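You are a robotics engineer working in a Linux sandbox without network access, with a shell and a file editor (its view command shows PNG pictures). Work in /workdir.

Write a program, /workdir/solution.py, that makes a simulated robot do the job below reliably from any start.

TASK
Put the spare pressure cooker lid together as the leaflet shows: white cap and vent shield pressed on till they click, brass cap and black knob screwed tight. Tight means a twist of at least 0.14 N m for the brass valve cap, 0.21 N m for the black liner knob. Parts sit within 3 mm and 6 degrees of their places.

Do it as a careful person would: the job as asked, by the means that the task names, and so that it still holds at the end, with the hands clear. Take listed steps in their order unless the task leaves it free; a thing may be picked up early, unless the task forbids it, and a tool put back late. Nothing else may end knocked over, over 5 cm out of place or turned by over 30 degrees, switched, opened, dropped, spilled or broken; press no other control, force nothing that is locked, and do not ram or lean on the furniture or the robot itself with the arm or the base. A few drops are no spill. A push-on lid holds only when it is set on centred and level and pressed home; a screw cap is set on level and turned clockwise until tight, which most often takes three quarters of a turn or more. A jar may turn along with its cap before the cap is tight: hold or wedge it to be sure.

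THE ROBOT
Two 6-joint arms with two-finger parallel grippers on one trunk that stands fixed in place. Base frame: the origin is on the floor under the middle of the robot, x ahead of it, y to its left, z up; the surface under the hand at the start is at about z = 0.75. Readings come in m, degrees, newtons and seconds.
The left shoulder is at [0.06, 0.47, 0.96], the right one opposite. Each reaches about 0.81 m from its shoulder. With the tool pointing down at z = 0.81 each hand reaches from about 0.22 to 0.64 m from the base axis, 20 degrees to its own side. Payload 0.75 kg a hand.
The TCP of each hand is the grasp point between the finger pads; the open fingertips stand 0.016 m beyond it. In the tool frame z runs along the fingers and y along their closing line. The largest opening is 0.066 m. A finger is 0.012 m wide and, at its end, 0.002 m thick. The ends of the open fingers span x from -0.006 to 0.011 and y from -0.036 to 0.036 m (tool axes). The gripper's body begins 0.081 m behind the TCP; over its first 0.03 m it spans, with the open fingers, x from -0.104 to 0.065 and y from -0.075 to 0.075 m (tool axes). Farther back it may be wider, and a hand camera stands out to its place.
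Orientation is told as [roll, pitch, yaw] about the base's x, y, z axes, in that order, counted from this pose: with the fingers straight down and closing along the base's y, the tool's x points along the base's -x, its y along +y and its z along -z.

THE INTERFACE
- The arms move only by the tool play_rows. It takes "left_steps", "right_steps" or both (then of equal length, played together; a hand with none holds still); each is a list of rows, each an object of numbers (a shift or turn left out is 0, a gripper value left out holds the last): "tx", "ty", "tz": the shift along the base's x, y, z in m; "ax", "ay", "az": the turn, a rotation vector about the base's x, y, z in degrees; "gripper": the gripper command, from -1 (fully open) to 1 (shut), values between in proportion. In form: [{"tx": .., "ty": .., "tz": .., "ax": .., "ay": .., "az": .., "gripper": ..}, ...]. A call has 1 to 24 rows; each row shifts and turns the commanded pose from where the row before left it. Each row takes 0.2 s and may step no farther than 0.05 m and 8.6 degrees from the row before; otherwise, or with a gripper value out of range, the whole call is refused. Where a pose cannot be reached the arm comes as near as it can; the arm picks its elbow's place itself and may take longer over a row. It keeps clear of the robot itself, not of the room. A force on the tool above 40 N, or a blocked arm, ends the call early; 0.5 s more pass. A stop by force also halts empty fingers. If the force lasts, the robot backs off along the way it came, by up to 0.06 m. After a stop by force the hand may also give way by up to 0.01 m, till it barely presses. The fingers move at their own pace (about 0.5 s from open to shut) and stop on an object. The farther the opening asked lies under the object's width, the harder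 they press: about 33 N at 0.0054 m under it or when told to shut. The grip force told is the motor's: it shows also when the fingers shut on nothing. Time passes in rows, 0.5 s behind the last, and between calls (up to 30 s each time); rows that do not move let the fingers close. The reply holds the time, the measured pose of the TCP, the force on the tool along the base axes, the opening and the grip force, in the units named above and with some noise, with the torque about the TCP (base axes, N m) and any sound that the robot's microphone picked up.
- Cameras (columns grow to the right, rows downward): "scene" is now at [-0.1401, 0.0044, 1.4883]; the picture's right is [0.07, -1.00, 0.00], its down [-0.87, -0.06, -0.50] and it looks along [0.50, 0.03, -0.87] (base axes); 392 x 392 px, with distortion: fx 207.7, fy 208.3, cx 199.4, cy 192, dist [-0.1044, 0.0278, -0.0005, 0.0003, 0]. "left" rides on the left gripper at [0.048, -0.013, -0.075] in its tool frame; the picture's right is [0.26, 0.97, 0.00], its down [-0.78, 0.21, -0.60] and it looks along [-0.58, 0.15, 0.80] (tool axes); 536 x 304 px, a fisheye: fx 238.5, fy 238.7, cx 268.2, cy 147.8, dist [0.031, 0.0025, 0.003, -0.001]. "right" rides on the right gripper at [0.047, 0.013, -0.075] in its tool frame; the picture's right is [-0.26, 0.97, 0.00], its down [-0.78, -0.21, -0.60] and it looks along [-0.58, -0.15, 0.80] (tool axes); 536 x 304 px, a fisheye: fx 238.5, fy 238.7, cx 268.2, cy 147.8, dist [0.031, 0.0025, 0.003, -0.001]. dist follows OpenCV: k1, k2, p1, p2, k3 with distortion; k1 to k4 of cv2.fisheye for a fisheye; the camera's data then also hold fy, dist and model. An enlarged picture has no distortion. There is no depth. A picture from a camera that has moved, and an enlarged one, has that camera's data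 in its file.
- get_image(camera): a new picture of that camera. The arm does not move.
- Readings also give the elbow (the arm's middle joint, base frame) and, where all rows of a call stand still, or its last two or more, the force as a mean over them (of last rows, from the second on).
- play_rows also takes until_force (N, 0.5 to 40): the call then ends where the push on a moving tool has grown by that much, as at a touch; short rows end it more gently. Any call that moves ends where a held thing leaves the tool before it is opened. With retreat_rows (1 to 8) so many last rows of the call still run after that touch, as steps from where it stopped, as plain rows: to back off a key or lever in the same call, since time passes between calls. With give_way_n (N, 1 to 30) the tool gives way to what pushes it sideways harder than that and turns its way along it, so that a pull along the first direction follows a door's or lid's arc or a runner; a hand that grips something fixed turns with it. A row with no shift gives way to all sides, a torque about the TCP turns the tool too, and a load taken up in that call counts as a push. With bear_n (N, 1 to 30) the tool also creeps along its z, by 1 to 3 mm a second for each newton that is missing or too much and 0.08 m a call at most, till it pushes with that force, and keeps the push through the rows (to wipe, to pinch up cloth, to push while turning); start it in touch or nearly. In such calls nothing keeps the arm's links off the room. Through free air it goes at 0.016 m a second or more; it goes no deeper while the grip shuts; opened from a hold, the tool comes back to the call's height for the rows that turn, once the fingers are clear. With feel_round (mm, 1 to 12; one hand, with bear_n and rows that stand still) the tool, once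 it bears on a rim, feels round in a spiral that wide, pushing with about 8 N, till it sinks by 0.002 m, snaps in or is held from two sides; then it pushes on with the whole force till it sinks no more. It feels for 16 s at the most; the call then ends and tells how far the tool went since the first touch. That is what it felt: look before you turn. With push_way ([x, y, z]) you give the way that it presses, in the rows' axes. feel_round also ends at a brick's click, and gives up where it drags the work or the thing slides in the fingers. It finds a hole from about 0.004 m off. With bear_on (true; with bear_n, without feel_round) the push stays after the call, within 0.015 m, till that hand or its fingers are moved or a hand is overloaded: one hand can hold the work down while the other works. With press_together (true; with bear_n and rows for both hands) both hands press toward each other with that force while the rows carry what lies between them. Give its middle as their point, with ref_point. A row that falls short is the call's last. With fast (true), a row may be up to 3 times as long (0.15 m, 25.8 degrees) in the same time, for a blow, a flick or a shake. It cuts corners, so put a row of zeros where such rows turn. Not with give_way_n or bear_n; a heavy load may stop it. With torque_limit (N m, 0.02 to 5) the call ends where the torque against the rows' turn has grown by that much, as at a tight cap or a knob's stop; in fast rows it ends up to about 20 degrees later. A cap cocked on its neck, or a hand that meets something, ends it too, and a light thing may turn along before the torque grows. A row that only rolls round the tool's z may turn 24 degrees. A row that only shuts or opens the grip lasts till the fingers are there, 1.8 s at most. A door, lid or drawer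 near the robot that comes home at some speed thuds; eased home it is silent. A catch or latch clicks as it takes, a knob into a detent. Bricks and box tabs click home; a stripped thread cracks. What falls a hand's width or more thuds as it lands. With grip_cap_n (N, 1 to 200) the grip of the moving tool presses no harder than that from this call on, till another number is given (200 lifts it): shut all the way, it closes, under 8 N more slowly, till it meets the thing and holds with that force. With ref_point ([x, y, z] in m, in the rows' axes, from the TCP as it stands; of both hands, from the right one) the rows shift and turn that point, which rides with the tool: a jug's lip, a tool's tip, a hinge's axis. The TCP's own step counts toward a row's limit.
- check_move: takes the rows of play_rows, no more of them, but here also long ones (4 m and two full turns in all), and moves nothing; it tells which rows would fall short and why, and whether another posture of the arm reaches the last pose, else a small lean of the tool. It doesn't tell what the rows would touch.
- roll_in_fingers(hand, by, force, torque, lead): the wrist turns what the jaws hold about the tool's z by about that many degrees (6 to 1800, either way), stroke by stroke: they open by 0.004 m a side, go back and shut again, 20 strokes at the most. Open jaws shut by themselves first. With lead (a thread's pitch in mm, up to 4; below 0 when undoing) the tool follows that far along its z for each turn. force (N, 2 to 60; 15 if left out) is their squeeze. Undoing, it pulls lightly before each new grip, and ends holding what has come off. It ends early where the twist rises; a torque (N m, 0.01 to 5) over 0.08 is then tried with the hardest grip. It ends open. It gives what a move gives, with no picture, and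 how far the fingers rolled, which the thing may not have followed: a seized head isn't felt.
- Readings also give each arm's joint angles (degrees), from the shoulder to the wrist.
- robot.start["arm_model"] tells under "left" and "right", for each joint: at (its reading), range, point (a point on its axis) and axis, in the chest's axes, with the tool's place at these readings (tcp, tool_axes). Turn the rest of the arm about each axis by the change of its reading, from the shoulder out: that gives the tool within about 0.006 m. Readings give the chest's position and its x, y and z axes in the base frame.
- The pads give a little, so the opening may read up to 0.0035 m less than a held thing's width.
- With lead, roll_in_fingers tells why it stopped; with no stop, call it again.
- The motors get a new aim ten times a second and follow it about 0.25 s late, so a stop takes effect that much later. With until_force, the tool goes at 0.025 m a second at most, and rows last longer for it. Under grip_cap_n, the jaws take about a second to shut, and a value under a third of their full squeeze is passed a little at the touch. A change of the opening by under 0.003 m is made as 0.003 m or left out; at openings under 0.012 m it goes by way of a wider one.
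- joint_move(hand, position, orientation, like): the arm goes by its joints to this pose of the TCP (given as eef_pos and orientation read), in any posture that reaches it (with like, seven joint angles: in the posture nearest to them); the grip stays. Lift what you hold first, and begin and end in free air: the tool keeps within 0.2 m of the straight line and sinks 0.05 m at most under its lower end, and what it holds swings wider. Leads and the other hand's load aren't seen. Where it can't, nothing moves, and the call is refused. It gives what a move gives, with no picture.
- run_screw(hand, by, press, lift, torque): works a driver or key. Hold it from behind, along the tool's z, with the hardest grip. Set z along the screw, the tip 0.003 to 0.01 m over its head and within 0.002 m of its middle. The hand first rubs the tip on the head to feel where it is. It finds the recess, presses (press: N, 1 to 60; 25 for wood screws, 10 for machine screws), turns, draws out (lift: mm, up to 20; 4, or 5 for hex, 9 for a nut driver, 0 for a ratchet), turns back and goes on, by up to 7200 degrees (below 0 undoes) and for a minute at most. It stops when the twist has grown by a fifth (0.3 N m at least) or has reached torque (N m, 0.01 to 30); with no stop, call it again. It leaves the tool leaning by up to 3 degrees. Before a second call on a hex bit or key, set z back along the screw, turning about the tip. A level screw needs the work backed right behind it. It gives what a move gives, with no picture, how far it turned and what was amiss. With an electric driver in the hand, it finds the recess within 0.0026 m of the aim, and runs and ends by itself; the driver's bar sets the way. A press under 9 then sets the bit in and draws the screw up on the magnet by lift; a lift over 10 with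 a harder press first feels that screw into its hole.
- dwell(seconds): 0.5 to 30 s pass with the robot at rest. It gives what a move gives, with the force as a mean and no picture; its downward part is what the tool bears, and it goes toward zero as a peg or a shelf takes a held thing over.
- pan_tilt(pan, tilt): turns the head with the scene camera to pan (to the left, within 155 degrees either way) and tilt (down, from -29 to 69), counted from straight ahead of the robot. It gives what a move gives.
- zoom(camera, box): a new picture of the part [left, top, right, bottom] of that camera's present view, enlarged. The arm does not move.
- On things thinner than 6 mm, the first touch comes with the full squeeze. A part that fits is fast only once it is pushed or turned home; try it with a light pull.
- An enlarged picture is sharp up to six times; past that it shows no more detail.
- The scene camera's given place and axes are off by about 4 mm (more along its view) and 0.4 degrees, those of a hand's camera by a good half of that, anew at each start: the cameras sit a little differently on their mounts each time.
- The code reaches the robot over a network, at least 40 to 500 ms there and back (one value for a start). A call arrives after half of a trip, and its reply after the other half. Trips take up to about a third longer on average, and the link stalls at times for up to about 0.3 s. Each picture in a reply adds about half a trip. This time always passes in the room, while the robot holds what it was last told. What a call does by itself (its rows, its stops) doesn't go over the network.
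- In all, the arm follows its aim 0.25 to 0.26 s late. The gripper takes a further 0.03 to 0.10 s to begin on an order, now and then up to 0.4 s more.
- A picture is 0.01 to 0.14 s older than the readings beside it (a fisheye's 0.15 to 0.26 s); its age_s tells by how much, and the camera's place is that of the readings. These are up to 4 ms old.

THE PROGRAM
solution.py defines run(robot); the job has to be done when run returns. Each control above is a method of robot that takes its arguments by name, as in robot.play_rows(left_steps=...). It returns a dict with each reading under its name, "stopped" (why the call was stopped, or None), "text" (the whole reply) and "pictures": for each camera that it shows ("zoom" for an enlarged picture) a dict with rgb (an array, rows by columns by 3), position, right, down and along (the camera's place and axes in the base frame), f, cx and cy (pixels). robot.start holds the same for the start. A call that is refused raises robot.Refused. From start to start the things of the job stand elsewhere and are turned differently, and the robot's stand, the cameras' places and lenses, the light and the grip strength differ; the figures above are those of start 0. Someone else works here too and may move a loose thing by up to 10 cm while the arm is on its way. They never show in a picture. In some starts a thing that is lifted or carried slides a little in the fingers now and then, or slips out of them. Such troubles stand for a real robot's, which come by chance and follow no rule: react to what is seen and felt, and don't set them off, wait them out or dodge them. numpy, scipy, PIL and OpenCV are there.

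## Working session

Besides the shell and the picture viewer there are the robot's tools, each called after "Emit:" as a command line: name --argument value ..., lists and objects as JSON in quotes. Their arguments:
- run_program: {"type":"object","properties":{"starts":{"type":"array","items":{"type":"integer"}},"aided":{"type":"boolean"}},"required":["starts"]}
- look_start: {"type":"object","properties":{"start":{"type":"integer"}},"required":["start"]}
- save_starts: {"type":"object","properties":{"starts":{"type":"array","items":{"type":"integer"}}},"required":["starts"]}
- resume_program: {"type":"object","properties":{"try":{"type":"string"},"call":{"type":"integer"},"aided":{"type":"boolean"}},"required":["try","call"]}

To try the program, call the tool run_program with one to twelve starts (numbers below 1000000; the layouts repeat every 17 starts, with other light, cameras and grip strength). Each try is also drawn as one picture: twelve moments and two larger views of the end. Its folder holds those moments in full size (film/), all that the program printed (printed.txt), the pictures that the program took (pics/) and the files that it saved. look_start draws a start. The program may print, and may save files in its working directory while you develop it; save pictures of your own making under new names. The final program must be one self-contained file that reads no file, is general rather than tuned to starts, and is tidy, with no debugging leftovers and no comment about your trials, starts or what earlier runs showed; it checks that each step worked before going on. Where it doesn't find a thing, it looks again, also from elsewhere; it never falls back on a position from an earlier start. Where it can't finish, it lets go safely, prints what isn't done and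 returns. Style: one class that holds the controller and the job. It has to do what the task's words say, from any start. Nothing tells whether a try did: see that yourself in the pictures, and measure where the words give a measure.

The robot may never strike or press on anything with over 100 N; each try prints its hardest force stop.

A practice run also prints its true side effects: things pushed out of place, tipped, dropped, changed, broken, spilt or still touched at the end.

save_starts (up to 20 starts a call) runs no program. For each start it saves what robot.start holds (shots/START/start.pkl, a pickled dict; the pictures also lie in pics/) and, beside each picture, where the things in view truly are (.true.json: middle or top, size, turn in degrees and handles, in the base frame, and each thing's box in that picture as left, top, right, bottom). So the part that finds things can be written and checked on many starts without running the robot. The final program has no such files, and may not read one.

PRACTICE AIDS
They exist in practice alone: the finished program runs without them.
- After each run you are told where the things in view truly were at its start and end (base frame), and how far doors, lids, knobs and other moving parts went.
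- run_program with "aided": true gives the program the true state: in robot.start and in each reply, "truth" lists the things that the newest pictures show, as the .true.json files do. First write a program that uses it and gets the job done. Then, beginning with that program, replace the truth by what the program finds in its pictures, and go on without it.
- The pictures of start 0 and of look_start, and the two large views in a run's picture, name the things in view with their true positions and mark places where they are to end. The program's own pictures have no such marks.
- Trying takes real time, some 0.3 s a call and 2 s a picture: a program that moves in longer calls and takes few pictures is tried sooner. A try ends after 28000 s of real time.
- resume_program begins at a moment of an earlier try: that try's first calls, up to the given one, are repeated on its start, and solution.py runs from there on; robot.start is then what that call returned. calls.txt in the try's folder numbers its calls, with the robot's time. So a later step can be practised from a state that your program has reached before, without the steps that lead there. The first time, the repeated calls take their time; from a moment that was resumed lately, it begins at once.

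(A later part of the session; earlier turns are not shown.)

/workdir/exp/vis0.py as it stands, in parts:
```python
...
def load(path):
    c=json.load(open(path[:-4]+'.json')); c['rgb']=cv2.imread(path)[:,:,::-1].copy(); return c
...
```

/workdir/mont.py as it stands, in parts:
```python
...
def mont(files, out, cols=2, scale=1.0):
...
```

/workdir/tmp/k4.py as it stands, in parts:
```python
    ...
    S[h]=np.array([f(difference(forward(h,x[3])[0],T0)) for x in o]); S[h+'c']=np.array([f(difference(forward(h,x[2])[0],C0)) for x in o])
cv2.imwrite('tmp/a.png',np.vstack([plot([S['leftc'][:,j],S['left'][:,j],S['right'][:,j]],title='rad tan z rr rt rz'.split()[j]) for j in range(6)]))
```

```bash
cd /workdir; cat src/b_vis.py src/c_world.py
```

```text
# Things are modelled as solids of revolution and found by laying their outlines on the edges in a picture.

RIM, WALL, BOTH = 1, 2, 3   # what shows at a corner of a profile: its circle, the wall that follows it, or both
CELL = 0.2


def body(profile, at=(0, 0, 0)):
    """A solid of revolution; the profile runs anticlockwise as rows of radius, height and what shows."""
    profile = np.array(profile, float)
    low = profile[:, 1].min()
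    corners = (profile[:, :2] - (0, low)) / CELL + 1
    filled = np.zeros(corners.max(0).astype(int)[::-1] + 3, np.uint8)
    cv2.fillPoly(filled, [np.round(corners * 16).astype(np.int32)], 1, shift=4)
    filled[:, 0] = filled[:, 1]
    return SimpleNamespace(profile=profile, at=np.array(at, float), low=low,
                           filled=cv2.erode(filled, np.ones((3, 3), np.uint8)) > 0)


def set_at(shape, at):
    return [SimpleNamespace(**{**vars(b), 'at': b.at + at}) for b in shape]


def outline(shape, eye, spacing):
    """Points and tangents of the edges of a list of bodies that are seen from an eye."""
    points, tangents = [], []
    for b in shape:
        e = eye - b.at
        for k, (r, z, shows) in enumerate(b.profile):
            if int(shows) & RIM:
                a = np.linspace(0, 2 * np.pi, int(np.clip(2 * np.pi * r / spacing, 12, 110)), endpoint=False)
                points.append(b.at + np.c_[r * np.cos(a), r * np.sin(a), np.full_like(a, z)])
                tangents.append(np.c_[-np.sin(a), np.cos(a), 0 * a])
            if int(shows) & WALL:
                dr, dz = b.profile[k + 1, :2] - (r, z)
                graze = (dz * r - dr * (z - e[2])) / (dz * np.hypot(e[0], e[1]) + 1e-12)
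                count = max(int(np.hypot(dr, dz) / spacing), 1)
                for side in (1, -1) if abs(graze) < 1 else ():
                    a = np.arctan2(e[1], e[0]) + side * np.arccos(graze)
                    out = np.array([np.cos(a), np.sin(a), 0])
                    along = dr * out + dz * UP
                    points.append(b.at + r * out + z * UP + (np.arange(count)[:, None] + 0.5) / count * along)
                    tangents.append(np.tile(unit(along), (count, 1)))
    points, tangents = np.vstack(points), np.vstack(tangents)
    seen = ~covered(shape, points, eye)
    return points[seen], tangents[seen]


def covered(shape, points, eye):
    """Which points have one of the bodies between them and the eye."""
    ray = points[:, None] + unit(eye - points)[:, None] * (0.8 * np.arange(1, 41) ** 1.2)[:, None]
    hit = np.zeros(len(points), bool)
    for b in shape:
        rows, columns = b.filled.shape
        r = np.hypot(ray[..., 0] - b.at[0], ray[..., 1] - b.at[1]) / CELL + 1.5
        z = (ray[..., 2] - b.at[2] - b.low) / CELL + 1.5
        hit |= b.filled[np.clip(z.astype(int), 0, rows - 1), np.minimum(r.astype(int), columns - 1)].any(1)
    return hit


def camera_pose(picture):
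    U, _, V = np.linalg.svd(np.array([picture['right'], picture['down'], picture['along']], float))
    return pose((U @ V).T, 1000 * np.asarray(picture['position']))


def make_view(rgb, f, centre, T):
    """An undistorted picture with its camera and its colour gradients."""
    smooth = cv2.GaussianBlur(np.sqrt(rgb.astype(np.float32) + 8) * 22, (0, 0), 0.8)
    return SimpleNamespace(rgb=rgb, f=f, centre=np.asarray(centre, float), T=T, smooth=smooth, maps=None,
                           gx=cv2.Sobel(smooth, -1, 1, 0, scale=1 / 8), gy=cv2.Sobel(smooth, -1, 0, 1, scale=1 / 8),
                           hidden=np.zeros(rgb.shape[:2], np.uint8))


def shrunk(view, factor):
    if factor > 0.9:
        return view
    size = int(round(len(view.rgb) * factor))
    factor = size / len(view.rgb)
    small = make_view(cv2.resize(view.rgb, (size, size), interpolation=cv2.INTER_AREA), view.f * factor,
                      (view.centre + 0.5) * factor - 0.5, view.T)
    small.hidden = cv2.resize(view.hidden, (size, size), interpolation=cv2.INTER_NEAREST)
    return small


def project(view, points):
    local = apply(inv(view.T), points)
    return view.centre + view.f * local[..., :2] / np.maximum(local[..., 2:], 1)


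def sight(view, pixels):
    """Directions in which pixels look."""
    xy = (np.asarray(pixels, float) - view.centre) / view.f
    return unit(np.concatenate([xy, np.ones_like(xy[..., :1])], -1) @ view.T[:3, :3].T)


def on_level(view, pixels, z):
    way = sight(view, pixels)
    return view.T[:3, 3] + way * (z - view.T[2, 3]) / np.minimum(way[..., 2:], -1e-3)


def scale(view, point):
    """Pixels to the millimetre at a point."""
    return view.f / max(apply(inv(view.T), point)[2], 1)


def in_picture(view, pixels, margin=3):
    return ((pixels > margin) & (pixels < len(view.rgb) - 1 - margin)).all(-1)


def shown(view, pixels):
    ok = in_picture(view, pixels)
    ok[ok] = view.hidden[pixels[ok, 1].astype(int), pixels[ok, 0].astype(int)] == 0
    return ok


def sample(image, pixels):
    pixels = pixels.astype(np.float32)
    return cv2.remap(image, pixels[..., 0], pixels[..., 1], cv2.INTER_CUBIC, borderMode=cv2.BORDER_REPLICATE)


def hide(view, points, margin=2):
    """Mark the convex hull of points as not to be looked at."""
    hull = cv2.convexHull(np.clip(project(view, points), -9000, 9000).round().astype(np.int32))
    cv2.fillConvexPoly(view.hidden, hull, 1)
    cv2.polylines(view.hidden, [hull], True, 1, 2 * margin + 1)
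    view.maps = None


def traced(view, shape, T, spacing):
    """The outline of a shape (bodies, or fixed points and tangents) at a pose: points, pixels and normals."""
    if isinstance(shape, list):
        shape = outline(shape, apply(inv(T), view.T[:3, 3]), spacing)
    points = apply(T, shape[0])
    pixels = project(view, points)
    along = unit(project(view, points + 0.05 * shape[1] @ T[:3, :3].T) - pixels)
    return points, pixels, np.c_[-along[:, 1], along[:, 0]]


def strength(across, along):
    edge = np.maximum(across - 1.4 * along, 0)
    return edge / (edge + 5)


def nearest_edges(view, pixels, normals, window):
    """Offset along its normal from each pixel to the most fitting edge within a window, and its strength."""
    offsets = np.arange(-window - 0.5, window + 0.6, 0.5)
    line = pixels[:, None] + normals[:, None] * offsets[:, None]
    gx, gy = sample(view.gx, line), sample(view.gy, line)
    nx, ny = normals[:, 0, None, None], normals[:, 1, None, None]
    across = norm(gx * nx + gy * ny, axis=2)
    peak = (across[:, 1:-1] >= across[:, :-2]) & (across[:, 1:-1] > across[:, 2:])
    good = peak * strength(across, norm(gx * ny - gy * nx, axis=2))[:, 1:-1]
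    k, i = (good * np.exp(-(offsets[1:-1] / window) ** 2)).argmax(1), np.arange(len(pixels))
    before, at, after = across[i, k], across[i, k + 1], across[i, k + 2]
    between = 0.25 * (before - after) / np.minimum(before - 2 * at + after, -1e-6)
    return offsets[k + 1] + np.clip(between, -0.5, 0.5), good[i, k]


def align(views, shape, T, spread, pivot=(0, 0, 0), prior=None, windows=(6, 4, 2.5, 2)):
    """Fit the pose of a shape to edges; spread tells how far the six parts of its step from prior may go."""
    prior = T if prior is None else prior
    stiffness = np.diag(np.asarray(spread, float) ** -2.0)
    result = SimpleNamespace(T=T, score=0.0, seen=0.0, information=np.zeros((6, 6)))
    for window in windows:
        found, total = [], 0
        for view in views:
            centre = apply(T, pivot)
            points, pixels, normals = traced(view, shape, T, 4 / scale(view, centre))
            ok = shown(view, pixels)
            total += len(ok)
            if ok.sum() > 5:
                points, pixels, normals = points[ok], pixels[ok], normals[ok]
                G = np.stack([((project(view, points + 0.01 * e) - pixels) * normals).sum(1) * 100
                              for e in np.eye(3)], 1)
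                found.append((np.c_[G, np.cross(points - centre, G)], *nearest_edges(view, pixels, normals, window)))
        if not found:
            return result
        J, offset, good = (np.concatenate(part) for part in zip(*found))
        off_prior, step = difference(T, prior, pivot), np.zeros(6)
        for _ in range(6):
            weight = 0.5 * good / (1 + ((offset - J @ step) / (0.3 * window)) ** 2) ** 2
            information = J.T @ (J * weight[:, None])
            step = np.linalg.solve(information + stiffness, J.T @ (weight * offset) - stiffness @ off_prior)
        T = moved(T, step, pivot)
    support = good * np.exp(-((offset - J @ step) / 1.2) ** 2)
    return SimpleNamespace(T=T, score=support.mean(), seen=len(good) / total, information=information)


def edge_maps(view):
    """For eight directions, how much more edge there is at a pixel than round it."""
    if view.maps is None:
        view.maps = []
        for c, s in zip(np.cos(np.arange(8) * np.pi / 8), np.sin(np.arange(8) * np.pi / 8)):
            edge = strength(norm(view.gx * c + view.gy * s, axis=2), 0.85 * norm(view.gx * s - view.gy * c, axis=2))
            edge = edge.astype(np.float32) * (view.hidden == 0)
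            view.maps.append(cv2.GaussianBlur(edge, (0, 0), 1.2) - 0.7 * cv2.GaussianBlur(edge, (0, 0), 5))
    return view.maps


def slide(view, shape, T, pivot, radius):
    """Slide an outline over the picture by up to radius pixels: its best fit and where the pivot then shows."""
    centre = apply(T, pivot)
    _, pixels, normals = traced(view, shape, T, 2.5 / scale(view, centre))
    directions = np.round(np.arctan2(normals[:, 1], normals[:, 0]) / (np.pi / 8)).astype(int) % 8
    maps, size = edge_maps(view), 2 * radius + 1
    votes = np.zeros((size, size), np.float32)
    for (u, v), k in zip(np.round(pixels).astype(int) - radius, directions):
        patch = maps[k][max(v, 0):max(v + size, 0), max(u, 0):max(u + size, 0)]
        votes[max(-v, 0):max(-v, 0) + patch.shape[0], max(-u, 0):max(-u, 0) + patch.shape[1]] += patch
    v, u = np.unravel_index(votes.argmax(), votes.shape)
    return votes.max() / len(pixels), project(view, centre) + (u - radius, v - radius)


def slid_level(view, shape, T, pivot, radius):
    """The score and the pose of slide() for a thing that keeps its height."""
    score, pixel = slide(view, shape, T, pivot, radius)
    centre = apply(T, pivot)
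    return score, pose(p=on_level(view, pixel, centre[2]) - centre) @ T


def slid_round(view, shape, T, pivot, radius):
    """The score and the pose of slide() for a camera that may be turned."""
    score, pixel = slide(view, shape, T, pivot, radius)
    eye = view.T[:3, 3]
    return score, pose(swing(unit(apply(T, pivot) - eye), sight(view, pixel)), eye) @ pose(p=-eye) @ T


# The gripper, in its tool frame; a finger's y is counted outward from its pad.

FULL_OPENING = 65.9
PAD = np.array([2.8, 0.0, 12.0])
FINGER_TIP = np.array([[7.8, 0, 16], [7.8, 1.6, 16], [-2.2, 0, 16], [-2.2, 1.6, 16]])
FINGER_ROOT = np.array([[17.2, 4.3, -32], [17.2, 23.3, -32], [-18.3, 4.3, -32], [-18.3, 23.3, -32]])
FINGER_CARRIER = np.array([[x, y, z] for x in (-20, 27) for y in (-2, 30) for z in (-45, -60)], float)
GRIPPER_BODY = np.array([[x, y, -81] for x in np.linspace(-104, 65, 13) for y in np.linspace(-75, 75, 11)])


def both_fingers(points, opening):
    return [(points + (0, opening / 2, 0)) * (1, side, 1) for side in (1, -1)]


def finger_edges(opening):
    """Points and tangents along the edges that outline the fingertips for the hand's camera."""
    share = np.linspace(0.12, 0.88, 14)[:, None]
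    lines = [(FINGER_TIP[0], FINGER_TIP[2] - FINGER_TIP[0])]
    lines += [(FINGER_TIP[k], 0.3 * (FINGER_ROOT[k] - FINGER_TIP[k])) for k in (1, 2)]
    points = np.vstack([start + share * way for start, way in lines])
    tangents = np.vstack([unit(way) + 0 * share for _, way in lines])
    return np.vstack(both_fingers(points, opening)), np.vstack(both_fingers(tangents, 0))


def finger_cloud(opening):
    tip = np.vstack([FINGER_TIP, (FINGER_TIP[:2] + FINGER_TIP[2:]) / 2])
    root = np.vstack([FINGER_ROOT, (FINGER_ROOT[:2] + FINGER_ROOT[2:]) / 2])
    points = np.vstack([tip + share * (root - tip) for share in (0, 0.1, 0.2, 0.35, 0.5, 0.75, 1)] + [FINGER_CARRIER])
    return np.vstack(both_fingers(points, opening))


# The things of the job. The lid's frame lies in the middle of its floor, a part's in the middle of its underside.

TABLE, BOARD_TOP, LID_FLOOR = 750.0, 762.0, 796.0
BOARD_SIZE = np.array([340.0, 840.0])
BOARD_SOCKETS = np.array([[-123.0, 165.0], [-123.0, -165.0]])
STUD, VALVE_SEAT, FLOAT_SEAT, VENT_PIPE = np.array([[0, 0, 0], [-52, 0, 0], [30, -46, 0], [32, 44, 0]], float)
LID = [
    body([(0, 0, 0), (12, 0, WALL), (12, 10, RIM), (3.95, 10, WALL), (3.95, 36.3, 0), (3.15, 37.1, RIM), (0, 37.1, 0)]),
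    body([(5.25, 0, 0), (9, 0, WALL), (9, 14, RIM), (6.25, 14, RIM), (5.25, 13, 0)], VALVE_SEAT),
    body([(4.1, 0, 0), (9, 0, WALL), (9, 14, RIM), (5.1, 14, RIM), (4.1, 13, 0)], FLOAT_SEAT),
    body([(1.75, 0, 0), (8.5, 0, WALL), (8.5, 14, 0), (7.05, 16, RIM), (1.75, 16, RIM)], VENT_PIPE),
    body([(89.3, 0, 0), (92.25, 0, 0), (92.25, 8.5, RIM), (89.3, 8.5, RIM)]),
    body([(107.4, -5, 0), (112, -5, 0), (112, 13, RIM), (107.4, 13, RIM)])]
```

```bash
cd /workdir; cat src/d_arm.py; cat dev/hook.py; cat exp/e9.py
```

```text
JOINT_STIFFNESS = np.array([43.0, 265.0, 227.0, 10.4, 37.0, 10.4])   # N m per radian
SAFE_HEIGHT = 870.0
PARKED = {'left': np.array([20, -12, 95, 0, 85, 0]) * DEG, 'right': np.array([-20, -12, 95, 0, 85, 0]) * DEG}


def gravity_levers(hand, q):
    """For each joint, the lever in metres with which the weight of the hand turns it onward."""
    return -jacobian(hand, q, (0, 0, -110))[2] / 1000


def droop_and_play(hand, q):
    """How far each joint comes to rest beyond its aim under gravity, and short of it by friction."""
    droop = (np.array([0, 0.12, 0.25, 0, 0, 0]) + np.array([0, 2.15, 0.6, 2, 1.2, 0]) * gravity_levers(hand, q)) * DEG
    return droop, np.array([0.11, 0.08, 0.25, 0, 0, 0]) * DEG + np.array([0, 0.6, 0, 0, 0, 0]) * np.abs(droop)


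def freedom(q):
    """How far, at the least, postures are from a joint's limit, the stretched arm and the straight wrist."""
    low, high = np.array([-150, -60, 33, -140, 20, -160]) * DEG, np.array([150, 65, 140, 140, 118, 160]) * DEG
    return np.minimum(q - low, high - q).min(-1)


def box_round(picture, points, least, most):
    """The square box of a distorted picture that holds points given in its camera's frame."""
    slope = norm(points[:, :2], axis=1, keepdims=True) / np.maximum(points[:, 2:], 1)
    if picture.get('model') == 'fisheye':
        radius = np.arctan(slope) * (1 + picture['dist'][0] * np.arctan(slope) ** 2)
    else:
        radius = slope * (1 + picture['dist'][0] * slope ** 2 + picture['dist'][1] * slope ** 4)
    pixels = np.array([picture['cx'], picture['cy']]) + picture['f'] * radius * unit(points[:, :2])
    limit = np.array(picture['rgb'].shape[1::-1])
    low, high = np.clip(pixels.min(0), 0, limit), np.clip(pixels.max(0), 0, limit)
    size = int(np.clip((high - low).max(), least, min(most, limit.min())))
    corner = np.clip((low + high - size) / 2, 0, limit - size).astype(int)
    return [int(corner[0]), int(corner[1]), int(corner[0]) + size, int(corner[1]) + size]


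def ball(centre, radius):
    return centre + radius * unit(np.array([(x, y, z) for x in (-1, 0, 1) for y in (-1, 0, 1) for z in (-1, 0, 1)]))


class LidAssembler:
    """Drives the two soft arms by what their cameras see and puts the lid together."""

    def __init__(self, robot):
        self.robot = robot
        self.readings = dict(robot.start)
        self.lenses = dict(robot.start['pictures'])
        self.sounds = ''
        self.arms = {}
        for hand in HANDS:
            given = inv(self.read_pose(hand)) @ camera_pose(self.lenses[hand])
            self.arms[hand] = SimpleNamespace(
                aim=None, way=np.ones(6), bias=np.zeros((2, 6)), errors=np.zeros(9), given_mount=given, mount=given)
        self.scene_fix = np.eye(4)
        self.lid = None
        self.fitted = []

    # Readings

    def call(self, control, **arguments):
        reply = getattr(self.robot, control)(**arguments)
        self.readings.update(reply)
        self.sounds += ' '.join(line for line in reply['text'].lower().splitlines() if 'sound' in line)
        return reply

    def read_pose(self, hand):
        R = Rotation.from_euler('xyz', self.readings[hand + '_orientation'], degrees=True).as_matrix()
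        return pose(R @ FINGERS_DOWN, 1000 * np.array(self.readings[hand + '_eef_pos']))

    def read_joints(self, hand):
        return joints(hand, self.read_pose(hand))

    def opening(self, hand):
        return 1000 * self.readings[hand + '_width']

    def reading_error(self, hand, q, errors=None):
        """What the joints truly stand beyond their readings: a fixed part and one that grows with their load."""
        errors = self.arms[hand].errors if errors is None else errors
        return errors[:6] + np.r_[0, errors[6:8], errors[8], errors[8], 0] * gravity_levers(hand, q)

    def true_pose(self, hand, q=None, errors=None):
        q = self.read_joints(hand) if q is None else q
        return forward(hand, q + self.reading_error(hand, q, errors))[0]

    def joints_for(self, hand, T):
        q = joints(hand, T)
        return q - self.reading_error(hand, q - self.reading_error(hand, q))

    # Motion

    def anchor(self, hand):
        """Set the commanded pose anew, so that it is known exactly; the hand is in free air."""
        arm, q = self.arms[hand], self.read_joints(hand)
        arm.aim = q - droop_and_play(hand, q)[0]
        T = forward(hand, arm.aim)[0]
        angles = Rotation.from_matrix(T[:3, :3] @ FINGERS_DOWN).as_euler('xyz', degrees=True)
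        self.call('joint_move', hand=hand, position=list(T[:3, 3] / 1000), orientation=list(angles))
        arm.bias[:] = 0

    def play(self, hand, aims, shake=True):
        """Send the joints through a list of aims. A last small roll to and fro frees the wrist from friction."""
        arm, steps = self.arms[hand], []
        T = forward(hand, arm.aim)[0]
        for aim in aims + ([aims[-1] + np.eye(6)[5] * 2 * DEG, aims[-1]] if shake else []) + [aims[-1]]:
            before, T = T, forward(hand, aim)[0]
            step = difference(T, before)
            count = int(max(norm(step[:3]) / 45, norm(step[3:]) / (8 * DEG))) + 1
            steps += [np.r_[step[:3] / 1000, step[3:] / DEG] / count] * count
        rows = [dict(zip(('tx', 'ty', 'tz', 'ax', 'ay', 'az'), map(float, step))) for step in steps]
        for first in range(0, len(rows), 24):
            stopped = self.call('play_rows', **{hand + '_steps': rows[first:first + 24]})['stopped']
            if stopped:
                arm.aim = self.read_joints(hand)
                raise RuntimeError(f'the {hand} arm was stopped: {stopped}')
        arm.aim = aims[-1]

    def aim_for(self, hand, q, force=(0, 0, 0), point=PAD):
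        """The aim that brings the joints to q from the side they come from, pushing with a force in newtons."""
        arm = self.arms[hand]
        droop, play = droop_and_play(hand, q)
        push = jacobian(hand, q, point)[:3].T @ force / 1000 / JOINT_STIFFNESS
        return q - droop + arm.way * play + np.where(arm.way > 0, *arm.bias) + push

    def follow(self, hand, path, shake=True):
        """Go through a list of joint readings."""
        arm, before, aims = self.arms[hand], self.read_joints(hand), []
        for q in path:
            arm.way = np.where(np.abs(q - before) > 0.1 * DEG, np.sign(q - before), arm.way)
            aims.append(self.aim_for(hand, q))
            before = q
        self.play(hand, aims, shake)

    def line(self, hand, T, pace=8.0):
        """Go straight to a true pose, by pace millimetres a row."""
        start = self.true_pose(hand)
        step = difference(T, start, PAD)
        count = int(max(norm(step[:3]) / pace, norm(step[3:]) / (4 * DEG))) + 1
        self.follow(hand, [self.joints_for(hand, moved(start, step * (k + 1) / count, PAD)) for k in range(count)])

    def travel(self, hand, goal, load=np.zeros((0, 3))):
        """Go to joint readings by a way on which the gripper and the points of its load stay high."""
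        cloud = np.vstack([finger_cloud(FULL_OPENING), GRIPPER_BODY, load])

        def lifted(q):
            T = self.true_pose(hand, q)
            rise = SAFE_HEIGHT - apply(T, cloud)[:, 2].min()
            return [self.joints_for(hand, shift(z=z) @ T) for z in np.linspace(0, rise, int(rise / 20) + 2)] \
                if rise > 0 else [q]

        up, down = lifted(self.read_joints(hand)), lifted(goal)[::-1]
        count = int((np.abs(down[0] - up[-1]) / (np.array([3.5, 4, 5, 7, 7, 8]) * DEG)).max()) + 1
        across = [lifted(up[-1] + (down[0] - up[-1]) * k / count)[-1] for k in range(1, count + 1)]
        self.follow(hand, up[1:] + across + [down[0]] * 2 + down[1:])

    def nudge(self, hand, T, point=PAD, force=(0, 0, 0), learn=True):
        """One closed-loop step toward a true pose. Joints with play turn back only where it is worth it."""
        arm, q = self.arms[hand], self.read_joints(hand)
        weights = np.r_[1, 1, 0.6, np.full(3, 0.5 / DEG)]
        error = difference(T, self.true_pose(hand), point) * weights
        J = jacobian(hand, q + self.reading_error(hand, q), point) * weights[:, None]
        free = np.ones(6, bool)
        for _ in range(3):
            step = np.linalg.solve((J * free).T @ (J * free) + np.eye(6) * (0.1 / DEG) ** 2, (J * free).T @ error)
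            free &= (step * arm.way > 0) | (np.abs(step) >= np.array([0.1, 0.2, 0.2, 0, 0, 0]) * DEG)
        step *= free
        arm.way = np.where(step != 0, np.sign(step), arm.way)
        self.play(hand, [self.aim_for(hand, q + step, force, point)])
        if learn:
            miss = 0.5 * (q + step - self.read_joints(hand))
            sides = np.array([arm.way > 0, arm.way < 0]) | (np.arange(6) > 2)
            arm.bias = np.clip(arm.bias + sides * miss, -0.5 * DEG, 0.5 * DEG)
        return difference(T, self.true_pose(hand), point)

    def settle(self, hand, T, point=PAD, within=0.6):
        error = difference(T, self.true_pose(hand), point)
        for _ in range(8):
            if norm(error[:3] * (1, 1, 0.6)) < within and norm(error[3:]) < 1.5 * DEG:
                break
            error = self.nudge(hand, T, point)
        return error

    def fingers(self, hand, opening):
        self.call('play_rows', **{hand + '_steps': [{'gripper': float(np.clip(1 - 2 * opening / FULL_OPENING, -1, 1))}]})
        return self.opening(hand)

    def park(self, hand):
        if np.abs(self.read_joints(hand) - PARKED[hand]).max() > 5 * DEG:
            self.travel(hand, PARKED[hand])

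    # Pictures

    def hand_view(self, hand, points, least=90, most=300):
        """An enlarged picture of points from a hand's camera, with the fingers masked."""
        arm = self.arms[hand]
        box = box_round(self.lenses[hand], apply(inv(self.true_pose(hand) @ arm.mount), points), least, most)
        picture = self.call('zoom', camera=hand, box=box)['pictures']['zoom']
        q = joints(hand, camera_pose(picture) @ inv(arm.given_mount))
        view = make_view(picture['rgb'], picture['f'], (picture['cx'], picture['cy']), self.true_pose(hand, q) @ arm.mount)
        view.q, view.tool = q, self.true_pose(hand, q)
        for piece in (np.vstack([FINGER_TIP, FINGER_ROOT]), np.vstack([FINGER_ROOT, FINGER_CARRIER])):
            for finger in both_fingers(piece, self.opening(hand)):
                hide(view, apply(view.tool, finger), 3)
        return view

    def scene_view(self, points, least=66, most=392):
        T = self.scene_fix @ camera_pose(self.lenses['scene'])
        box = box_round(self.lenses['scene'], apply(inv(T), points), least, most)
        picture = self.call('zoom', camera='scene', box=box)['pictures']['zoom']
        return make_view(picture['rgb'], picture['f'], (picture['cx'], picture['cy']), self.scene_fix @ camera_pose(picture))

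    # Calibration

    def calibrate_mount(self, hand):
        """Find where the hand's camera truly sits from where it sees the open fingertips."""
        arm, edges = self.arms[hand], finger_edges(self.opening(hand))
        view = self.hand_view(hand, apply(self.true_pose(hand), np.vstack([edges[0] + d for d in ball(0, 9)])))
        view.T, view.hidden = arm.mount, 0 * view.hidden
        look = unit(PAD - arm.mount[:3, 3])
        starts = [slid_round(view, edges, pose(p=look * depth), PAD, 45) for depth in np.arange(-12, 13, 1.5)]
        starts = [pose(p=apply(T, PAD) - PAD) for _, T in sorted(starts, key=lambda start: -start[0])[:3]]
        fit = max((align([view], edges, T, [6, 6, 6] + [0.1 * DEG] * 3, PAD) for T in starts), key=lambda f: f.score)
        if fit.score > 0.55:
            arm.mount = inv(fit.T) @ arm.mount
        return fit.score > 0.55

    def sighting_postures(self, hand, count):
        """Postures from which the hand sees the lid and which together tell most about the arm's errors."""
        random, mount, found = np.random.default_rng(0), self.arms[hand].mount, []
        bearing = np.arctan2(*(self.lid[:2, 3] - SHOULDER[hand][:2])[::-1])
        for _ in range(4000):
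            R = tool_axes(bearing + random.uniform(-2, 2), random.uniform(-30, 15) * DEG) @ turn(0, random.uniform(-0.4, 0.4))
            look = R @ mount[:3, :3] @ unit(np.array([0, -0.15, 1]))
            T = pose(R, self.lid[:3, 3] - look * random.uniform(190, 280) - R @ mount[:3, 3])
            q = joints(hand, T)
            if freedom(q) > 4 * DEG and apply(T, PAD)[2] > SAFE_HEIGHT + 10 and look[2] < -0.65:
                J = jacobian(hand, q, apply(inv(T), self.lid[:3, 3])) / np.r_[np.ones(3), np.full(3, 0.5 * DEG)][:, None]
                found.append((q, np.c_[J, np.eye(6)[:, [0, 1, 5]]], look[2]))
        chosen = [min(found, key=lambda f: f[2] + 0.2 * abs(f[0][5]))]
        while len(chosen) < count:
            known = sum(f[1].T @ f[1] for f in chosen) + np.eye(9) * 1e-3
            found = [f for f in found if norm(f[0] - chosen[-1][0]) > 30 * DEG] or found
            chosen.append(max(found, key=lambda f: np.linalg.slogdet(known + f[1].T @ f[1])[1]))
        route = [chosen.pop(0)[0]]
        while chosen:
            route.append(chosen.pop(int(np.argmin([norm(f[0] - route[-1]) for f in chosen])))[0])
        return route

    def lid_shape(self):
        return LID + [b for part in self.fitted for b in set_at(part.shape, part.place)]

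    def sight_lid(self, view, doubt):
        """The lid's pose as one picture shows it, given the angle by which the camera may be off."""
        shape, look = self.lid_shape(), self.lid[:3, 3] - view.T[:3, 3]
        small, spread = shrunk(view, 1.1 / scale(view, self.lid[:3, 3])), [30] * 3 + [5 * DEG] * 3
        grid = 2.5 * DEG * np.arange(-int(doubt / (2.5 * DEG)), int(doubt / (2.5 * DEG)) + 1)
        starts = [slid_round(small, shape, moved(self.lid, np.r_[look * far, unit(look) * roll]), (0, 0, 0),
                             int(2 * doubt * small.f) + 4) for roll in grid for far in grid]
        fits = [align([small], shape, T, spread, windows=(5, 3, 2)) for _, T in sorted(starts, key=lambda s: -s[0])[:3]]
        rough, fits = max(fits, key=lambda fit: fit.score).T, []
        for far in (0, -0.03, 0.03):   # the walls lie so close that one is easily taken for the next
            T = align([view], shape[:4] + shape[6:], pose(p=look * far) @ rough, spread, windows=(5, 3, 2)).T
            for start in (T, pose(p=look * far) @ rough):
                fits.append(align([view], shape, start, spread, windows=(4, 3, 2, 2)))
        return max(fits, key=lambda fit: fit.score)

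    def solve_calibration(self, sightings):
        """The joints' reading errors and the lid's place that explain all sightings of the lid."""
        usual = np.r_[np.zeros(6), 0.6, 0.8, 1.0] * DEG
        spread = np.r_[0.7, 0.7, 0.7, 2.5, 2.5, 3.5, 0.5, 0.8, 1.5] * DEG

        def lid_at(x):
            return pose(turn(2, x[20]), (x[18], x[19], LID_FLOOR))

        def misfit(x):
            errors = dict(zip(HANDS, (x[:9], x[9:18])))
            rows = [(errors[hand] - usual) / spread for hand in HANDS] + [(x[18:20] - self.lid[:2, 3]) / 6]
            for hand, q, seen in sightings:
                off = difference(self.true_pose(hand, q, errors[hand]) @ seen, lid_at(x))
                rows.append(off / np.r_[np.full(3, 0.8), np.full(3, 0.4 * DEG)])
            return np.concatenate(rows)

        start = np.r_[self.arms['left'].errors, self.arms['right'].errors, self.lid[:2, 3], np.arctan2(self.lid[1, 0], self.lid[0, 0])]
        best = least_squares(misfit, start, loss='soft_l1', f_scale=2, x_scale=np.r_[spread, spread, 5, 5, DEG], max_nfev=15)
        self.arms['left'].errors, self.arms['right'].errors = best.x[:9], best.x[9:18]
        return lid_at(best.x), best.fun[20:].reshape(-1, 6)

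    def calibrate(self):
        sightings, first_guess = [], self.lid
        for hand in HANDS:
            good = 0
            for q in self.sighting_postures(hand, 7):
                self.travel(hand, self.joints_for(hand, forward(hand, q)[0]))
                view = self.hand_view(hand, apply(self.lid, ball(0, 150) * (1, 1, 0.2)))
                fit = self.sight_lid(view, (7.5 if good == 0 else 3 if good < 3 else 2) * DEG)
                if fit.score > 0.3:
                    good += 1
                    sightings.append((hand, view.q, inv(view.tool) @ fit.T))
                    self.lid = first_guess
                    self.lid, self.misfit = self.solve_calibration(sightings)
            self.park(hand)
            if good < 4:
                raise RuntimeError(f'the {hand} hand could not make out the lid')
        self.sightings = sightings


# ---- development hooks
import pickle, time, traceback
np.set_printoptions(precision=2, suppress=True, linewidth=200)
_LOG = []; _S = SimpleNamespace(job=None, n=0, truth={}, f=None, data=[], t0=time.time())
def log(*a):
    if _S.f is None: _S.f = open('log.txt', 'w')
    print(f'[{_S.n} {_S.job.readings["time_s"]:.0f}s]' if _S.job else '', *a, file=_S.f, flush=True)
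def slim(v): return SimpleNamespace(**{k: x for k, x in vars(v).items() if k not in ('gx', 'gy', 'smooth', 'maps')})
def fat(v):
    w = make_view(v.rgb, v.f, v.centre, v.T); vars(w).update(vars(v)); return w
def dump(name, obj): pickle.dump(obj, open(name + '.pkl', 'wb'))
def overlay(view, items, z=1):
    im = cv2.resize(view.rgb[:, :, ::-1], None, fx=z, fy=z, interpolation=cv2.INTER_CUBIC).copy()
    for c in cv2.findContours(view.hidden.copy(), cv2.RETR_LIST, cv2.CHAIN_APPROX_SIMPLE)[0]: cv2.polylines(im, [(c * z).astype(np.int32)], True, (255, 160, 0), 1)
    for (shape, T), col in zip(items, [(255, 0, 255), (0, 255, 255), (255, 255, 0), (0, 0, 255)] * 9):
        uv = traced(view, shape, T, 5 / z / scale(view, T[:3, 3]))[1]
        for u in uv[in_picture(view, uv)]: cv2.circle(im, tuple(np.round(((u + .5) * z - .5) * 8).astype(int)), 7, col, -1, cv2.LINE_AA, 3)
    return im
def snap(tag, view, items, text=''):
    im = overlay(view, items); cv2.putText(im, f'{_S.n} {tag} {text}', (3, 14), 0, .5, (0, 0, 0), 3); cv2.putText(im, f'{_S.n} {tag} {text}', (3, 14), 0, .5, (0, 255, 255), 1)
    cv2.imwrite(f'v{_S.n:04d}_{tag}.jpg', im)
def desc(T): return f'{np.round(T[:3, 3], 1)} lean {lean(T) / DEG:.1f} az {np.arctan2(T[1, 2], T[0, 2]) / DEG:.0f} yaw {np.arctan2(T[1, 0], T[0, 0]) / DEG:.1f}'
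def wrap_method(name, after=None, before=None):
    old = getattr(LidAssembler, name, None)
    if old is None: return
    def new(self, *a, **k):
        _S.job = self
        if before: before(self, *a, **k)
        r = old(self, *a, **k)
        if after: after(self, r, *a, **k)
        return r
    setattr(LidAssembler, name, new)
def _call(self, r, control, **k):
    _S.n += 1
    for t in r.get('truth') or []: _S.truth[t['name']] = dict(t, n=_S.n)
    if r.get('stopped'): log('STOPPED', control, r['stopped'])
    known = ('time_s', 'left_', 'right_', 'chest', 'head pan', 'truth')
    extra = [l for l in r['text'].splitlines() if l.strip() and not l.startswith(known) and 'joints allow' not in l]
    if extra and control not in ('zoom', 'get_image'): log('TEXT', control, ' | '.join(extra)[:400])
wrap_method('call', _call)
wrap_method('sight_lid', lambda s, r, view, doubt: (log('lid', round(r.score, 2), desc(r.T)), snap('lid', view, [(s.lid_shape(), r.T)], f'{r.score:.2f}')))
wrap_method('calibrate_mount', lambda s, r, h: log('mount', h, r, difference(s.arms[h].mount, s.arms[h].given_mount) / np.r_[1, 1, 1, DEG, DEG, DEG]))
wrap_method('calibrate', lambda s, r: (log('calib', desc(s.lid), *[s.arms[h].errors / DEG for h in HANDS], 'rms', np.sqrt((s.misfit ** 2).mean(0)), 'max', np.abs(s.misfit).max()), dump('sightings', s.sightings)))
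def truth_pose(name):
    t = _S.truth[name]; return np.array(t['centre']) * 1000, t
def run(robot):
    j=LidAssembler(robot); _S.job=j
    for t in robot.start['truth']: _S.truth[t['name']]=t
    for h in HANDS: j.anchor(h); j.park(h)
    j.call('pan_tilt',pan=0,tilt=48); j.lenses['scene']=j.call('get_image',camera='scene')['pictures']['scene']
    V=[j.scene_view(np.array([[x,y,760.] for x in (200,780) for y in (-720,720)]))]
    for x in (330,600):
        for y in (-510,-255,0,255,510): V.append(j.scene_view(np.array([[x,y,760.]]),84))
    dump('scene',([slim(v) for v in V],dict(_S.truth)))
    j.lid=pose(p=np.r_[truth_pose('spare cooker lid')[0][:2]+[4,-3],LID_FLOOR])
    for h,s in zip(HANDS,(1,-1)):
        j.travel(h,joints(h,pose(tool_axes(-s*60*DEG,0),(260,s*150,900)))); j.calibrate_mount(h)
        j.park(h)
    j.calibrate(); log('time',time.time()-_S.t0)
    out=[]; last=None
    names=['red float','white float cap','safety valve plunger','brass valve cap','vent shield','black liner knob','aluminum liner plate','blue sealing ring']
    for h,s in zip(HANDS,(1,-1)):
        j.call('get_image',camera='scene')
        for n in sorted(names,key=lambda n:-s*truth_pose(n)[0][1]):
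            c=truth_pose(n)[0]; big=n in names[6:]
            if c[1]*s<0 or (c[1]==0 and s<0): continue
            b=np.arctan2(*(c-SHOULDER[h])[1::-1])
            for dh,tilt,back in ((0,0,90 if big else 60),(55*s,28,70 if big else 35)):
                for tl in (tilt,tilt+12,tilt+24):
                    R=tool_axes(b+dh*DEG,tl*DEG); T=pose(R,c-R@(PAD+[0,0,back])+[0,0,8])
                    if freedom(joints(h,T))>0: break
                else: continue
                if apply(T,GRIPPER_BODY)[:,2].min()<840: continue
                j.travel(h,j.joints_for(h,T)); 
                v=j.hand_view(h,ball(c,120 if big else 28)); out.append((n,h,slim(v),dict(_S.truth[n])))
        j.park(h)
    dump('arms',j.arms); dump('parts',out); log('time',time.time()-_S.t0)
```

View /workdir/start0/pics/000_scene.png

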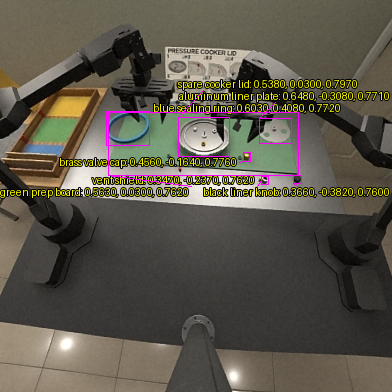

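```bash
cd /workdir; cat mont.py; ls runs runs/014_start17 tmp | head -80; python3 - <<'E'
import pickle,sys
sys.path.insert(0,'.')
from solution import *
V,tr=pickle.load(open('runs/014_start17/scene.pkl','rb'))
for k,t in tr.items(): print(k,{a:b for a,b in t.items() if a!='name'})
E
```

```text
import sys, cv2, numpy as np
def mont(files, out, cols=2, scale=1.0):
    ims=[cv2.imread(f) if isinstance(f,str) else f for f in files]
    ims=[cv2.resize(i,None,fx=scale,fy=scale,interpolation=cv2.INTER_CUBIC) for i in ims]
    h=max(i.shape[0] for i in ims); w=max(i.shape[1] for i in ims)
    rows=(len(ims)+cols-1)//cols
    M=np.zeros((rows*h,cols*w,3),np.uint8)
    for k,i in enumerate(ims):
        r,c=divmod(k,cols); M[r*h:r*h+i.shape[0],c*w:c*w+i.shape[1]]=i
        if isinstance(files[k],str): cv2.putText(M,files[k].split('/')[-1][:-4],(c*w+2,r*h+12),0,0.4,(0,255,255),1)
    cv2.imwrite(out,M)
if __name__=='__main__':
    mont(sys.argv[4:], sys.argv[1], int(sys.argv[2]), float(sys.argv[3]))
runs:
002_start0
003_start0
004_start0
005_start0
006_start0
006_start16
006_start2
006_start7
007_start0
007_start10
007_start16
007_start2
007_start9
008_start0
008_start3
009_start13
010_start0
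010_start3
010_start5
010_start8
011_start0
012_start0
013_start2
014_start17
014_start18
014_start19
014_start20
014_start24
014_start25
014_start26
014_start27
014_start28
014_start30
014_start31
014_start33

runs/014_start17:
arms.pkl
calls.txt
film
film.png
log.txt
parts.pkl
pics
printed.txt
scene.pkl
sightings.pkl
solution.py
v0030_lid.jpg
v0032_lid.jpg
v0034_lid.jpg
v0036_lid.jpg
v0038_lid.jpg
v0042_lid.jpg
v0044_lid.jpg
v0048_lid.jpg
v0050_lid.jpg
v0052_lid.jpg
v0054_lid.jpg
v0056_lid.jpg
v0059_lid.jpg
v0061_lid.jpg

tmp:
a.png
an1.py
b.png
c.png
cal1.pkl
cal1.py
cal2.py
fin.pkl
fin1.py
fin2.py
k1.py
k2.py
k3.py
k4.py
k5.py
red float {'centre': [0.37, 0.121, 0.762], 'size': [0.012, 0.012, 0.024], 'yaw': -53.0, 'tilt': 0, 'foot_top_z': [0.75, 0.774], 'n': 18}
safety valve plunger {'centre': [0.347, -0.219, 0.763], 'size': [0.01, 0.01, 0.026], 'yaw': -154.0, 'tilt': 0, 'foot_top_z': [0.75, 0.776], 'n': 18}
blue sealing ring {'centre': [0.603, 0.408, 0.772], 'size': [0.208, 0.208, 0.02], 'yaw': 79.0, 'tilt': 0, 'foot_top_z': [0.762, 0.782], 'n': 18}
aluminum liner plate {'centre': [0.648, -0.308, 0.771], 'size': [0.17, 0.17, 0.018], 'yaw': -8.0, 'tilt': 0, 'foot_top_z': [0.762, 0.78], 'n': 18}
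white float cap {'centre': [0.395, 0.038, 0.769], 'size': [0.02, 0.02, 0.015], 'yaw': 148.0, 'tilt': 0, 'foot_top_z': [0.762, 0.777], 'n': 18}
brass valve cap {'centre': [0.456, -0.164, 0.776], 'size': [0.027, 0.027, 0.029], 'yaw': 66.0, 'tilt': 0, 'foot_top_z': [0.762, 0.791], 'n': 18}
vent shield {'centre': [0.347, -0.237, 0.762], 'size': [0.026, 0.026, 0.025], 'yaw': 35.0, 'tilt': 180, 'foot_top_z': [0.75, 0.775], 'n': 18}
black liner knob {'centre': [0.366, -0.382, 0.76], 'size': [0.032, 0.032, 0.021], 'yaw': -46.0, 'tilt': 0, 'foot_top_z': [0.75, 0.771], 'n': 18}
spare cooker lid {'centre': [0.538, 0.03, 0.797], 'size': [0.224, 0.224, 0.071], 'yaw': -90.0, 'tilt': 0, 'foot_top_z': [0.762, 0.833], 'n': 3}
green prep board {'centre': [0.563, 0.03, 0.762], 'size': [0.84, 0.34, 0.024], 'yaw': -90.0, 'tilt': 0, 'foot_top_z': [0.75, 0.774], 'n': 3}
tray divider {'centre': [0.338, 0.791, 0.788], 'size': [0.254, 0.006, 0.064], 'yaw': -90.0, 'tilt': 0, 'foot_top_z': [0.756, 0.82], 'n': 18}
```

```bash
cd /workdir; cat > tmp/p1.py <<'E'
import pickle,sys,glob
sys.path.insert(0,'.')
from solution import *
from mont import mont
name=sys.argv[1]
ims=[]
for d in sorted(glob.glob('runs/01[34]_start*')):
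    try: P=pickle.load(open(d+'/parts.pkl','rb'))
    except: continue
    for n,h,v,t in P:
        if n==name:
            im=v.rgb[:,:,::-1].copy()
            cv2.putText(im,f"{d[14:]} {h[0]} tilt{t['tilt']}",(3,24),0,.9,(0,255,255),2)
            ims.append(cv2.resize(im,(268,268),interpolation=cv2.INTER_AREA))
mont(ims,'tmp/a.png',6,1)
E
python3 tmp/p1.py 'safety valve plunger'; cp tmp/a.png tmp/b.png; python3 tmp/p1.py 'red float'
```

```text
(no output)
```

View /workdir/tmp/a.png

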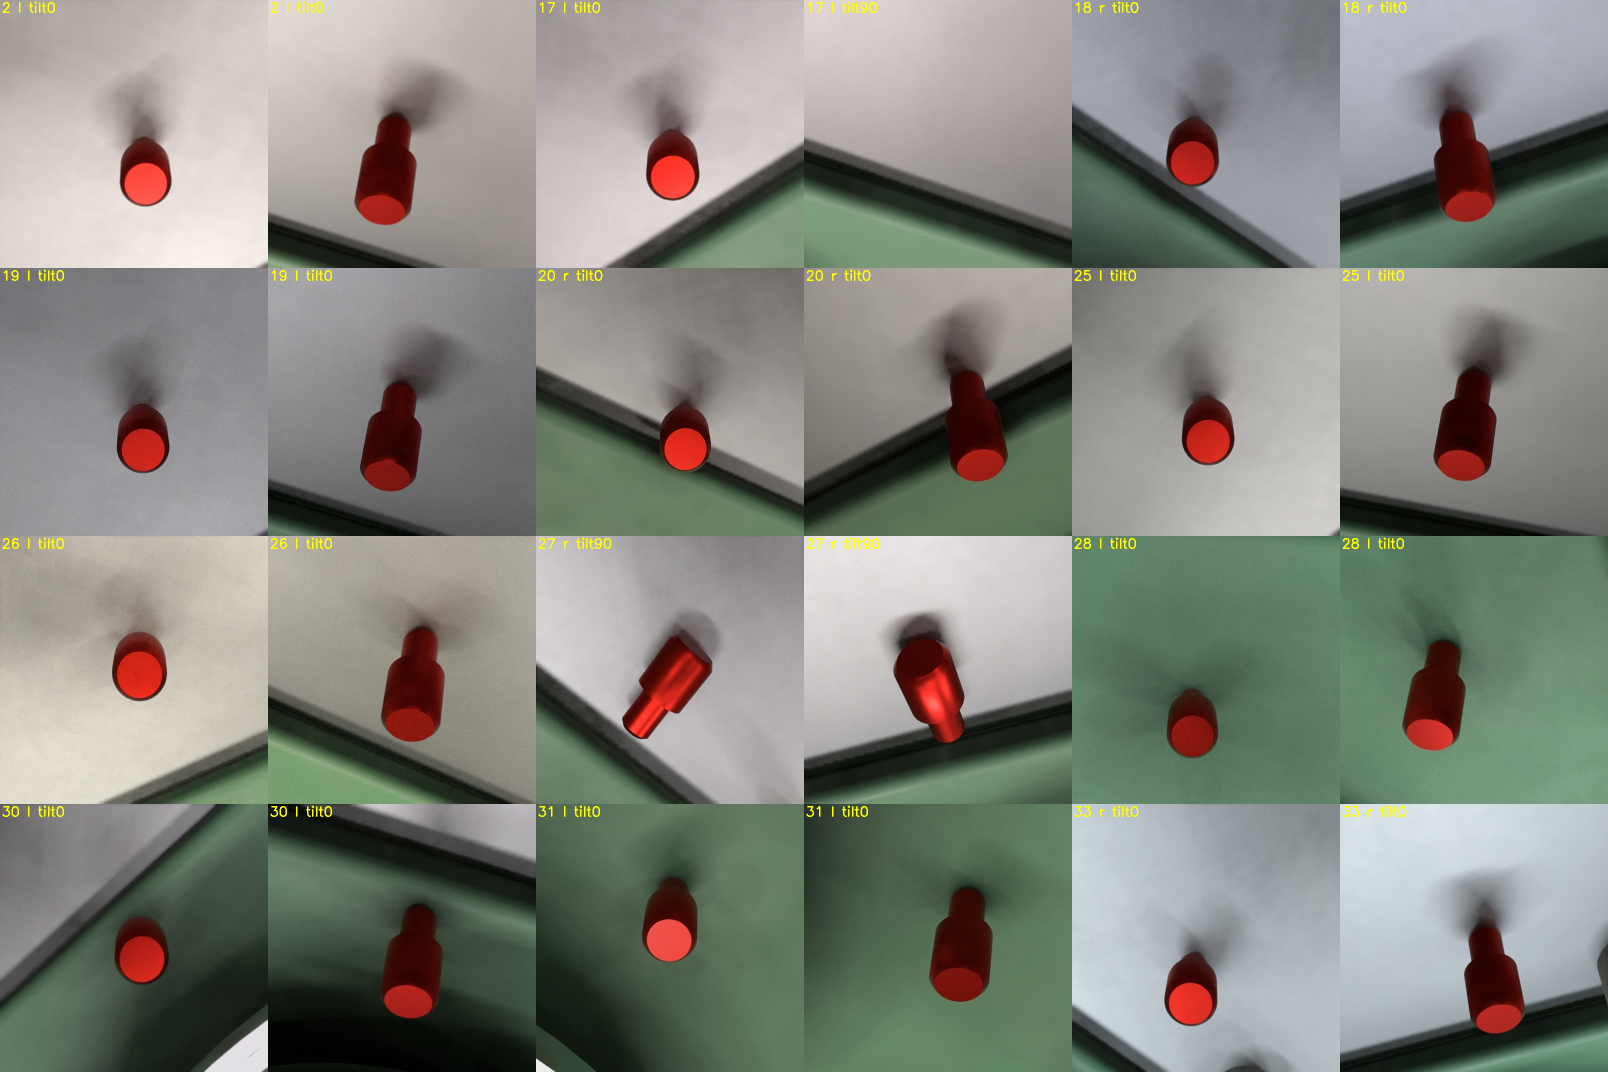

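View /workdir/tmp/b.png

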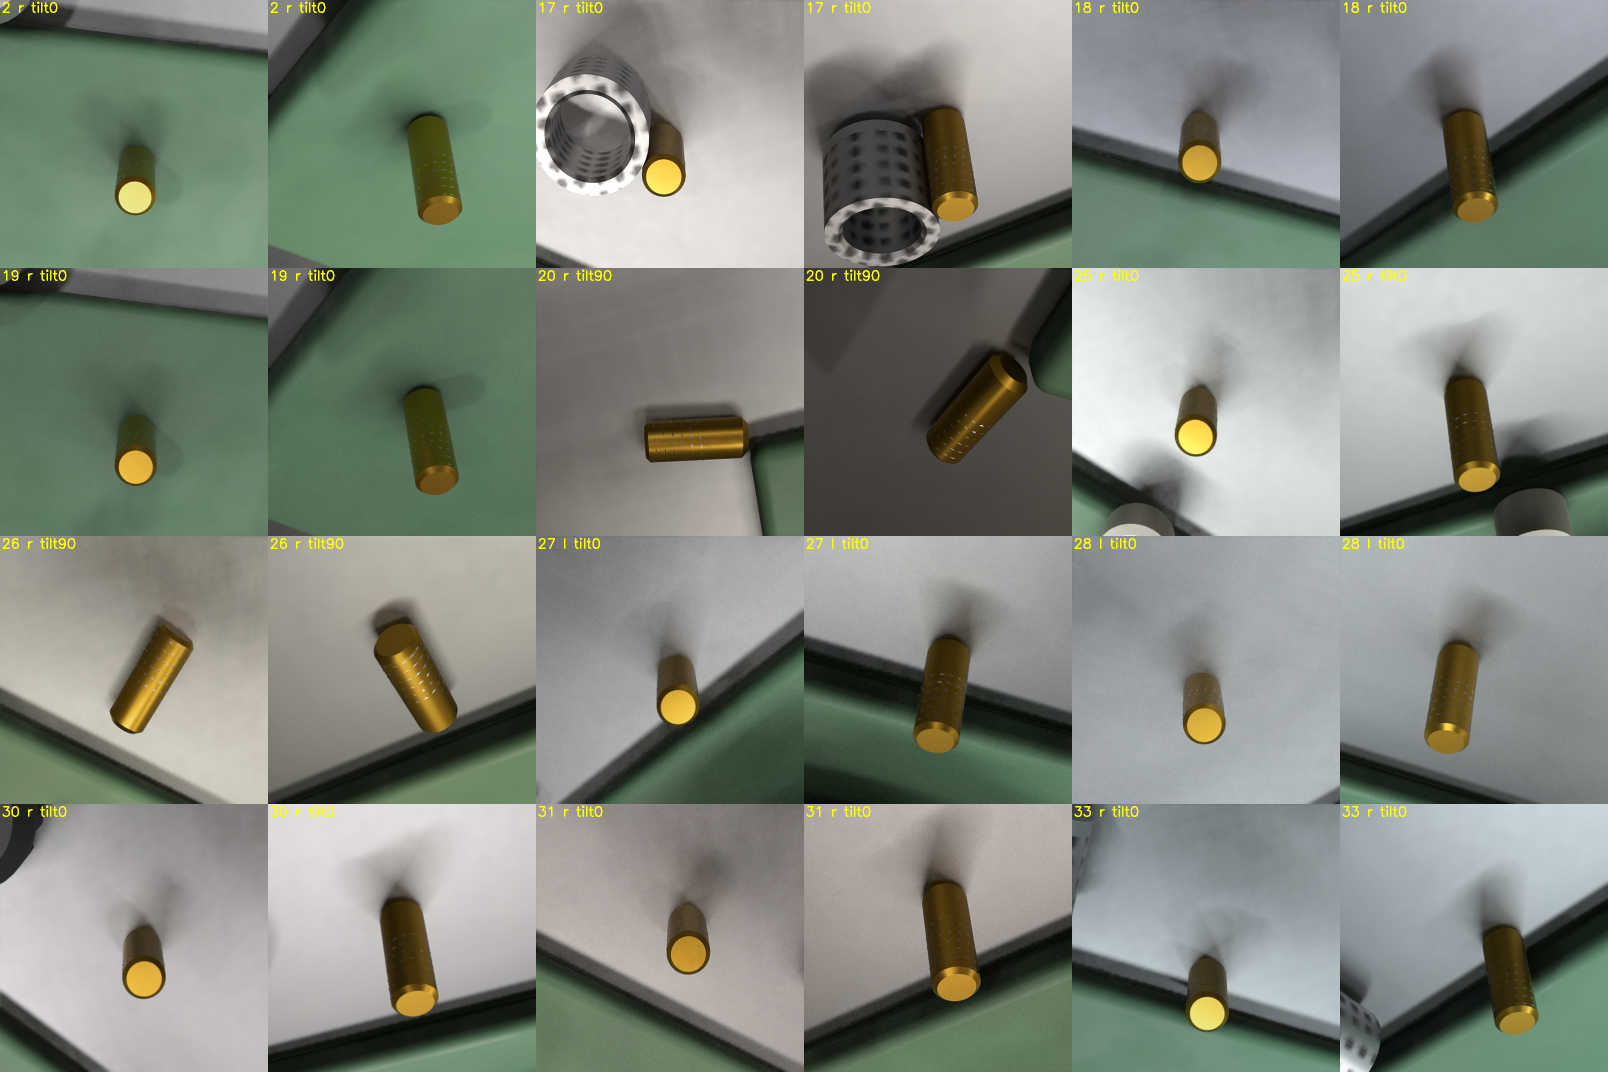

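```bash
cd /workdir; python3 tmp/p1.py 'white float cap'; cp tmp/a.png tmp/b.png; python3 tmp/p1.py 'brass valve cap'; cp tmp/a.png tmp/c.png;  python3 tmp/p1.py 'vent shield'; cp tmp/a.png tmp/d.png; python3 tmp/p1.py 'black liner knob'; python3 mont.py tmp/e.png 1 0.75 tmp/b.png tmp/c.png; python3 mont.py tmp/f.png 1 0.75 tmp/d.png tmp/a.png
```

```text
(no output)
```

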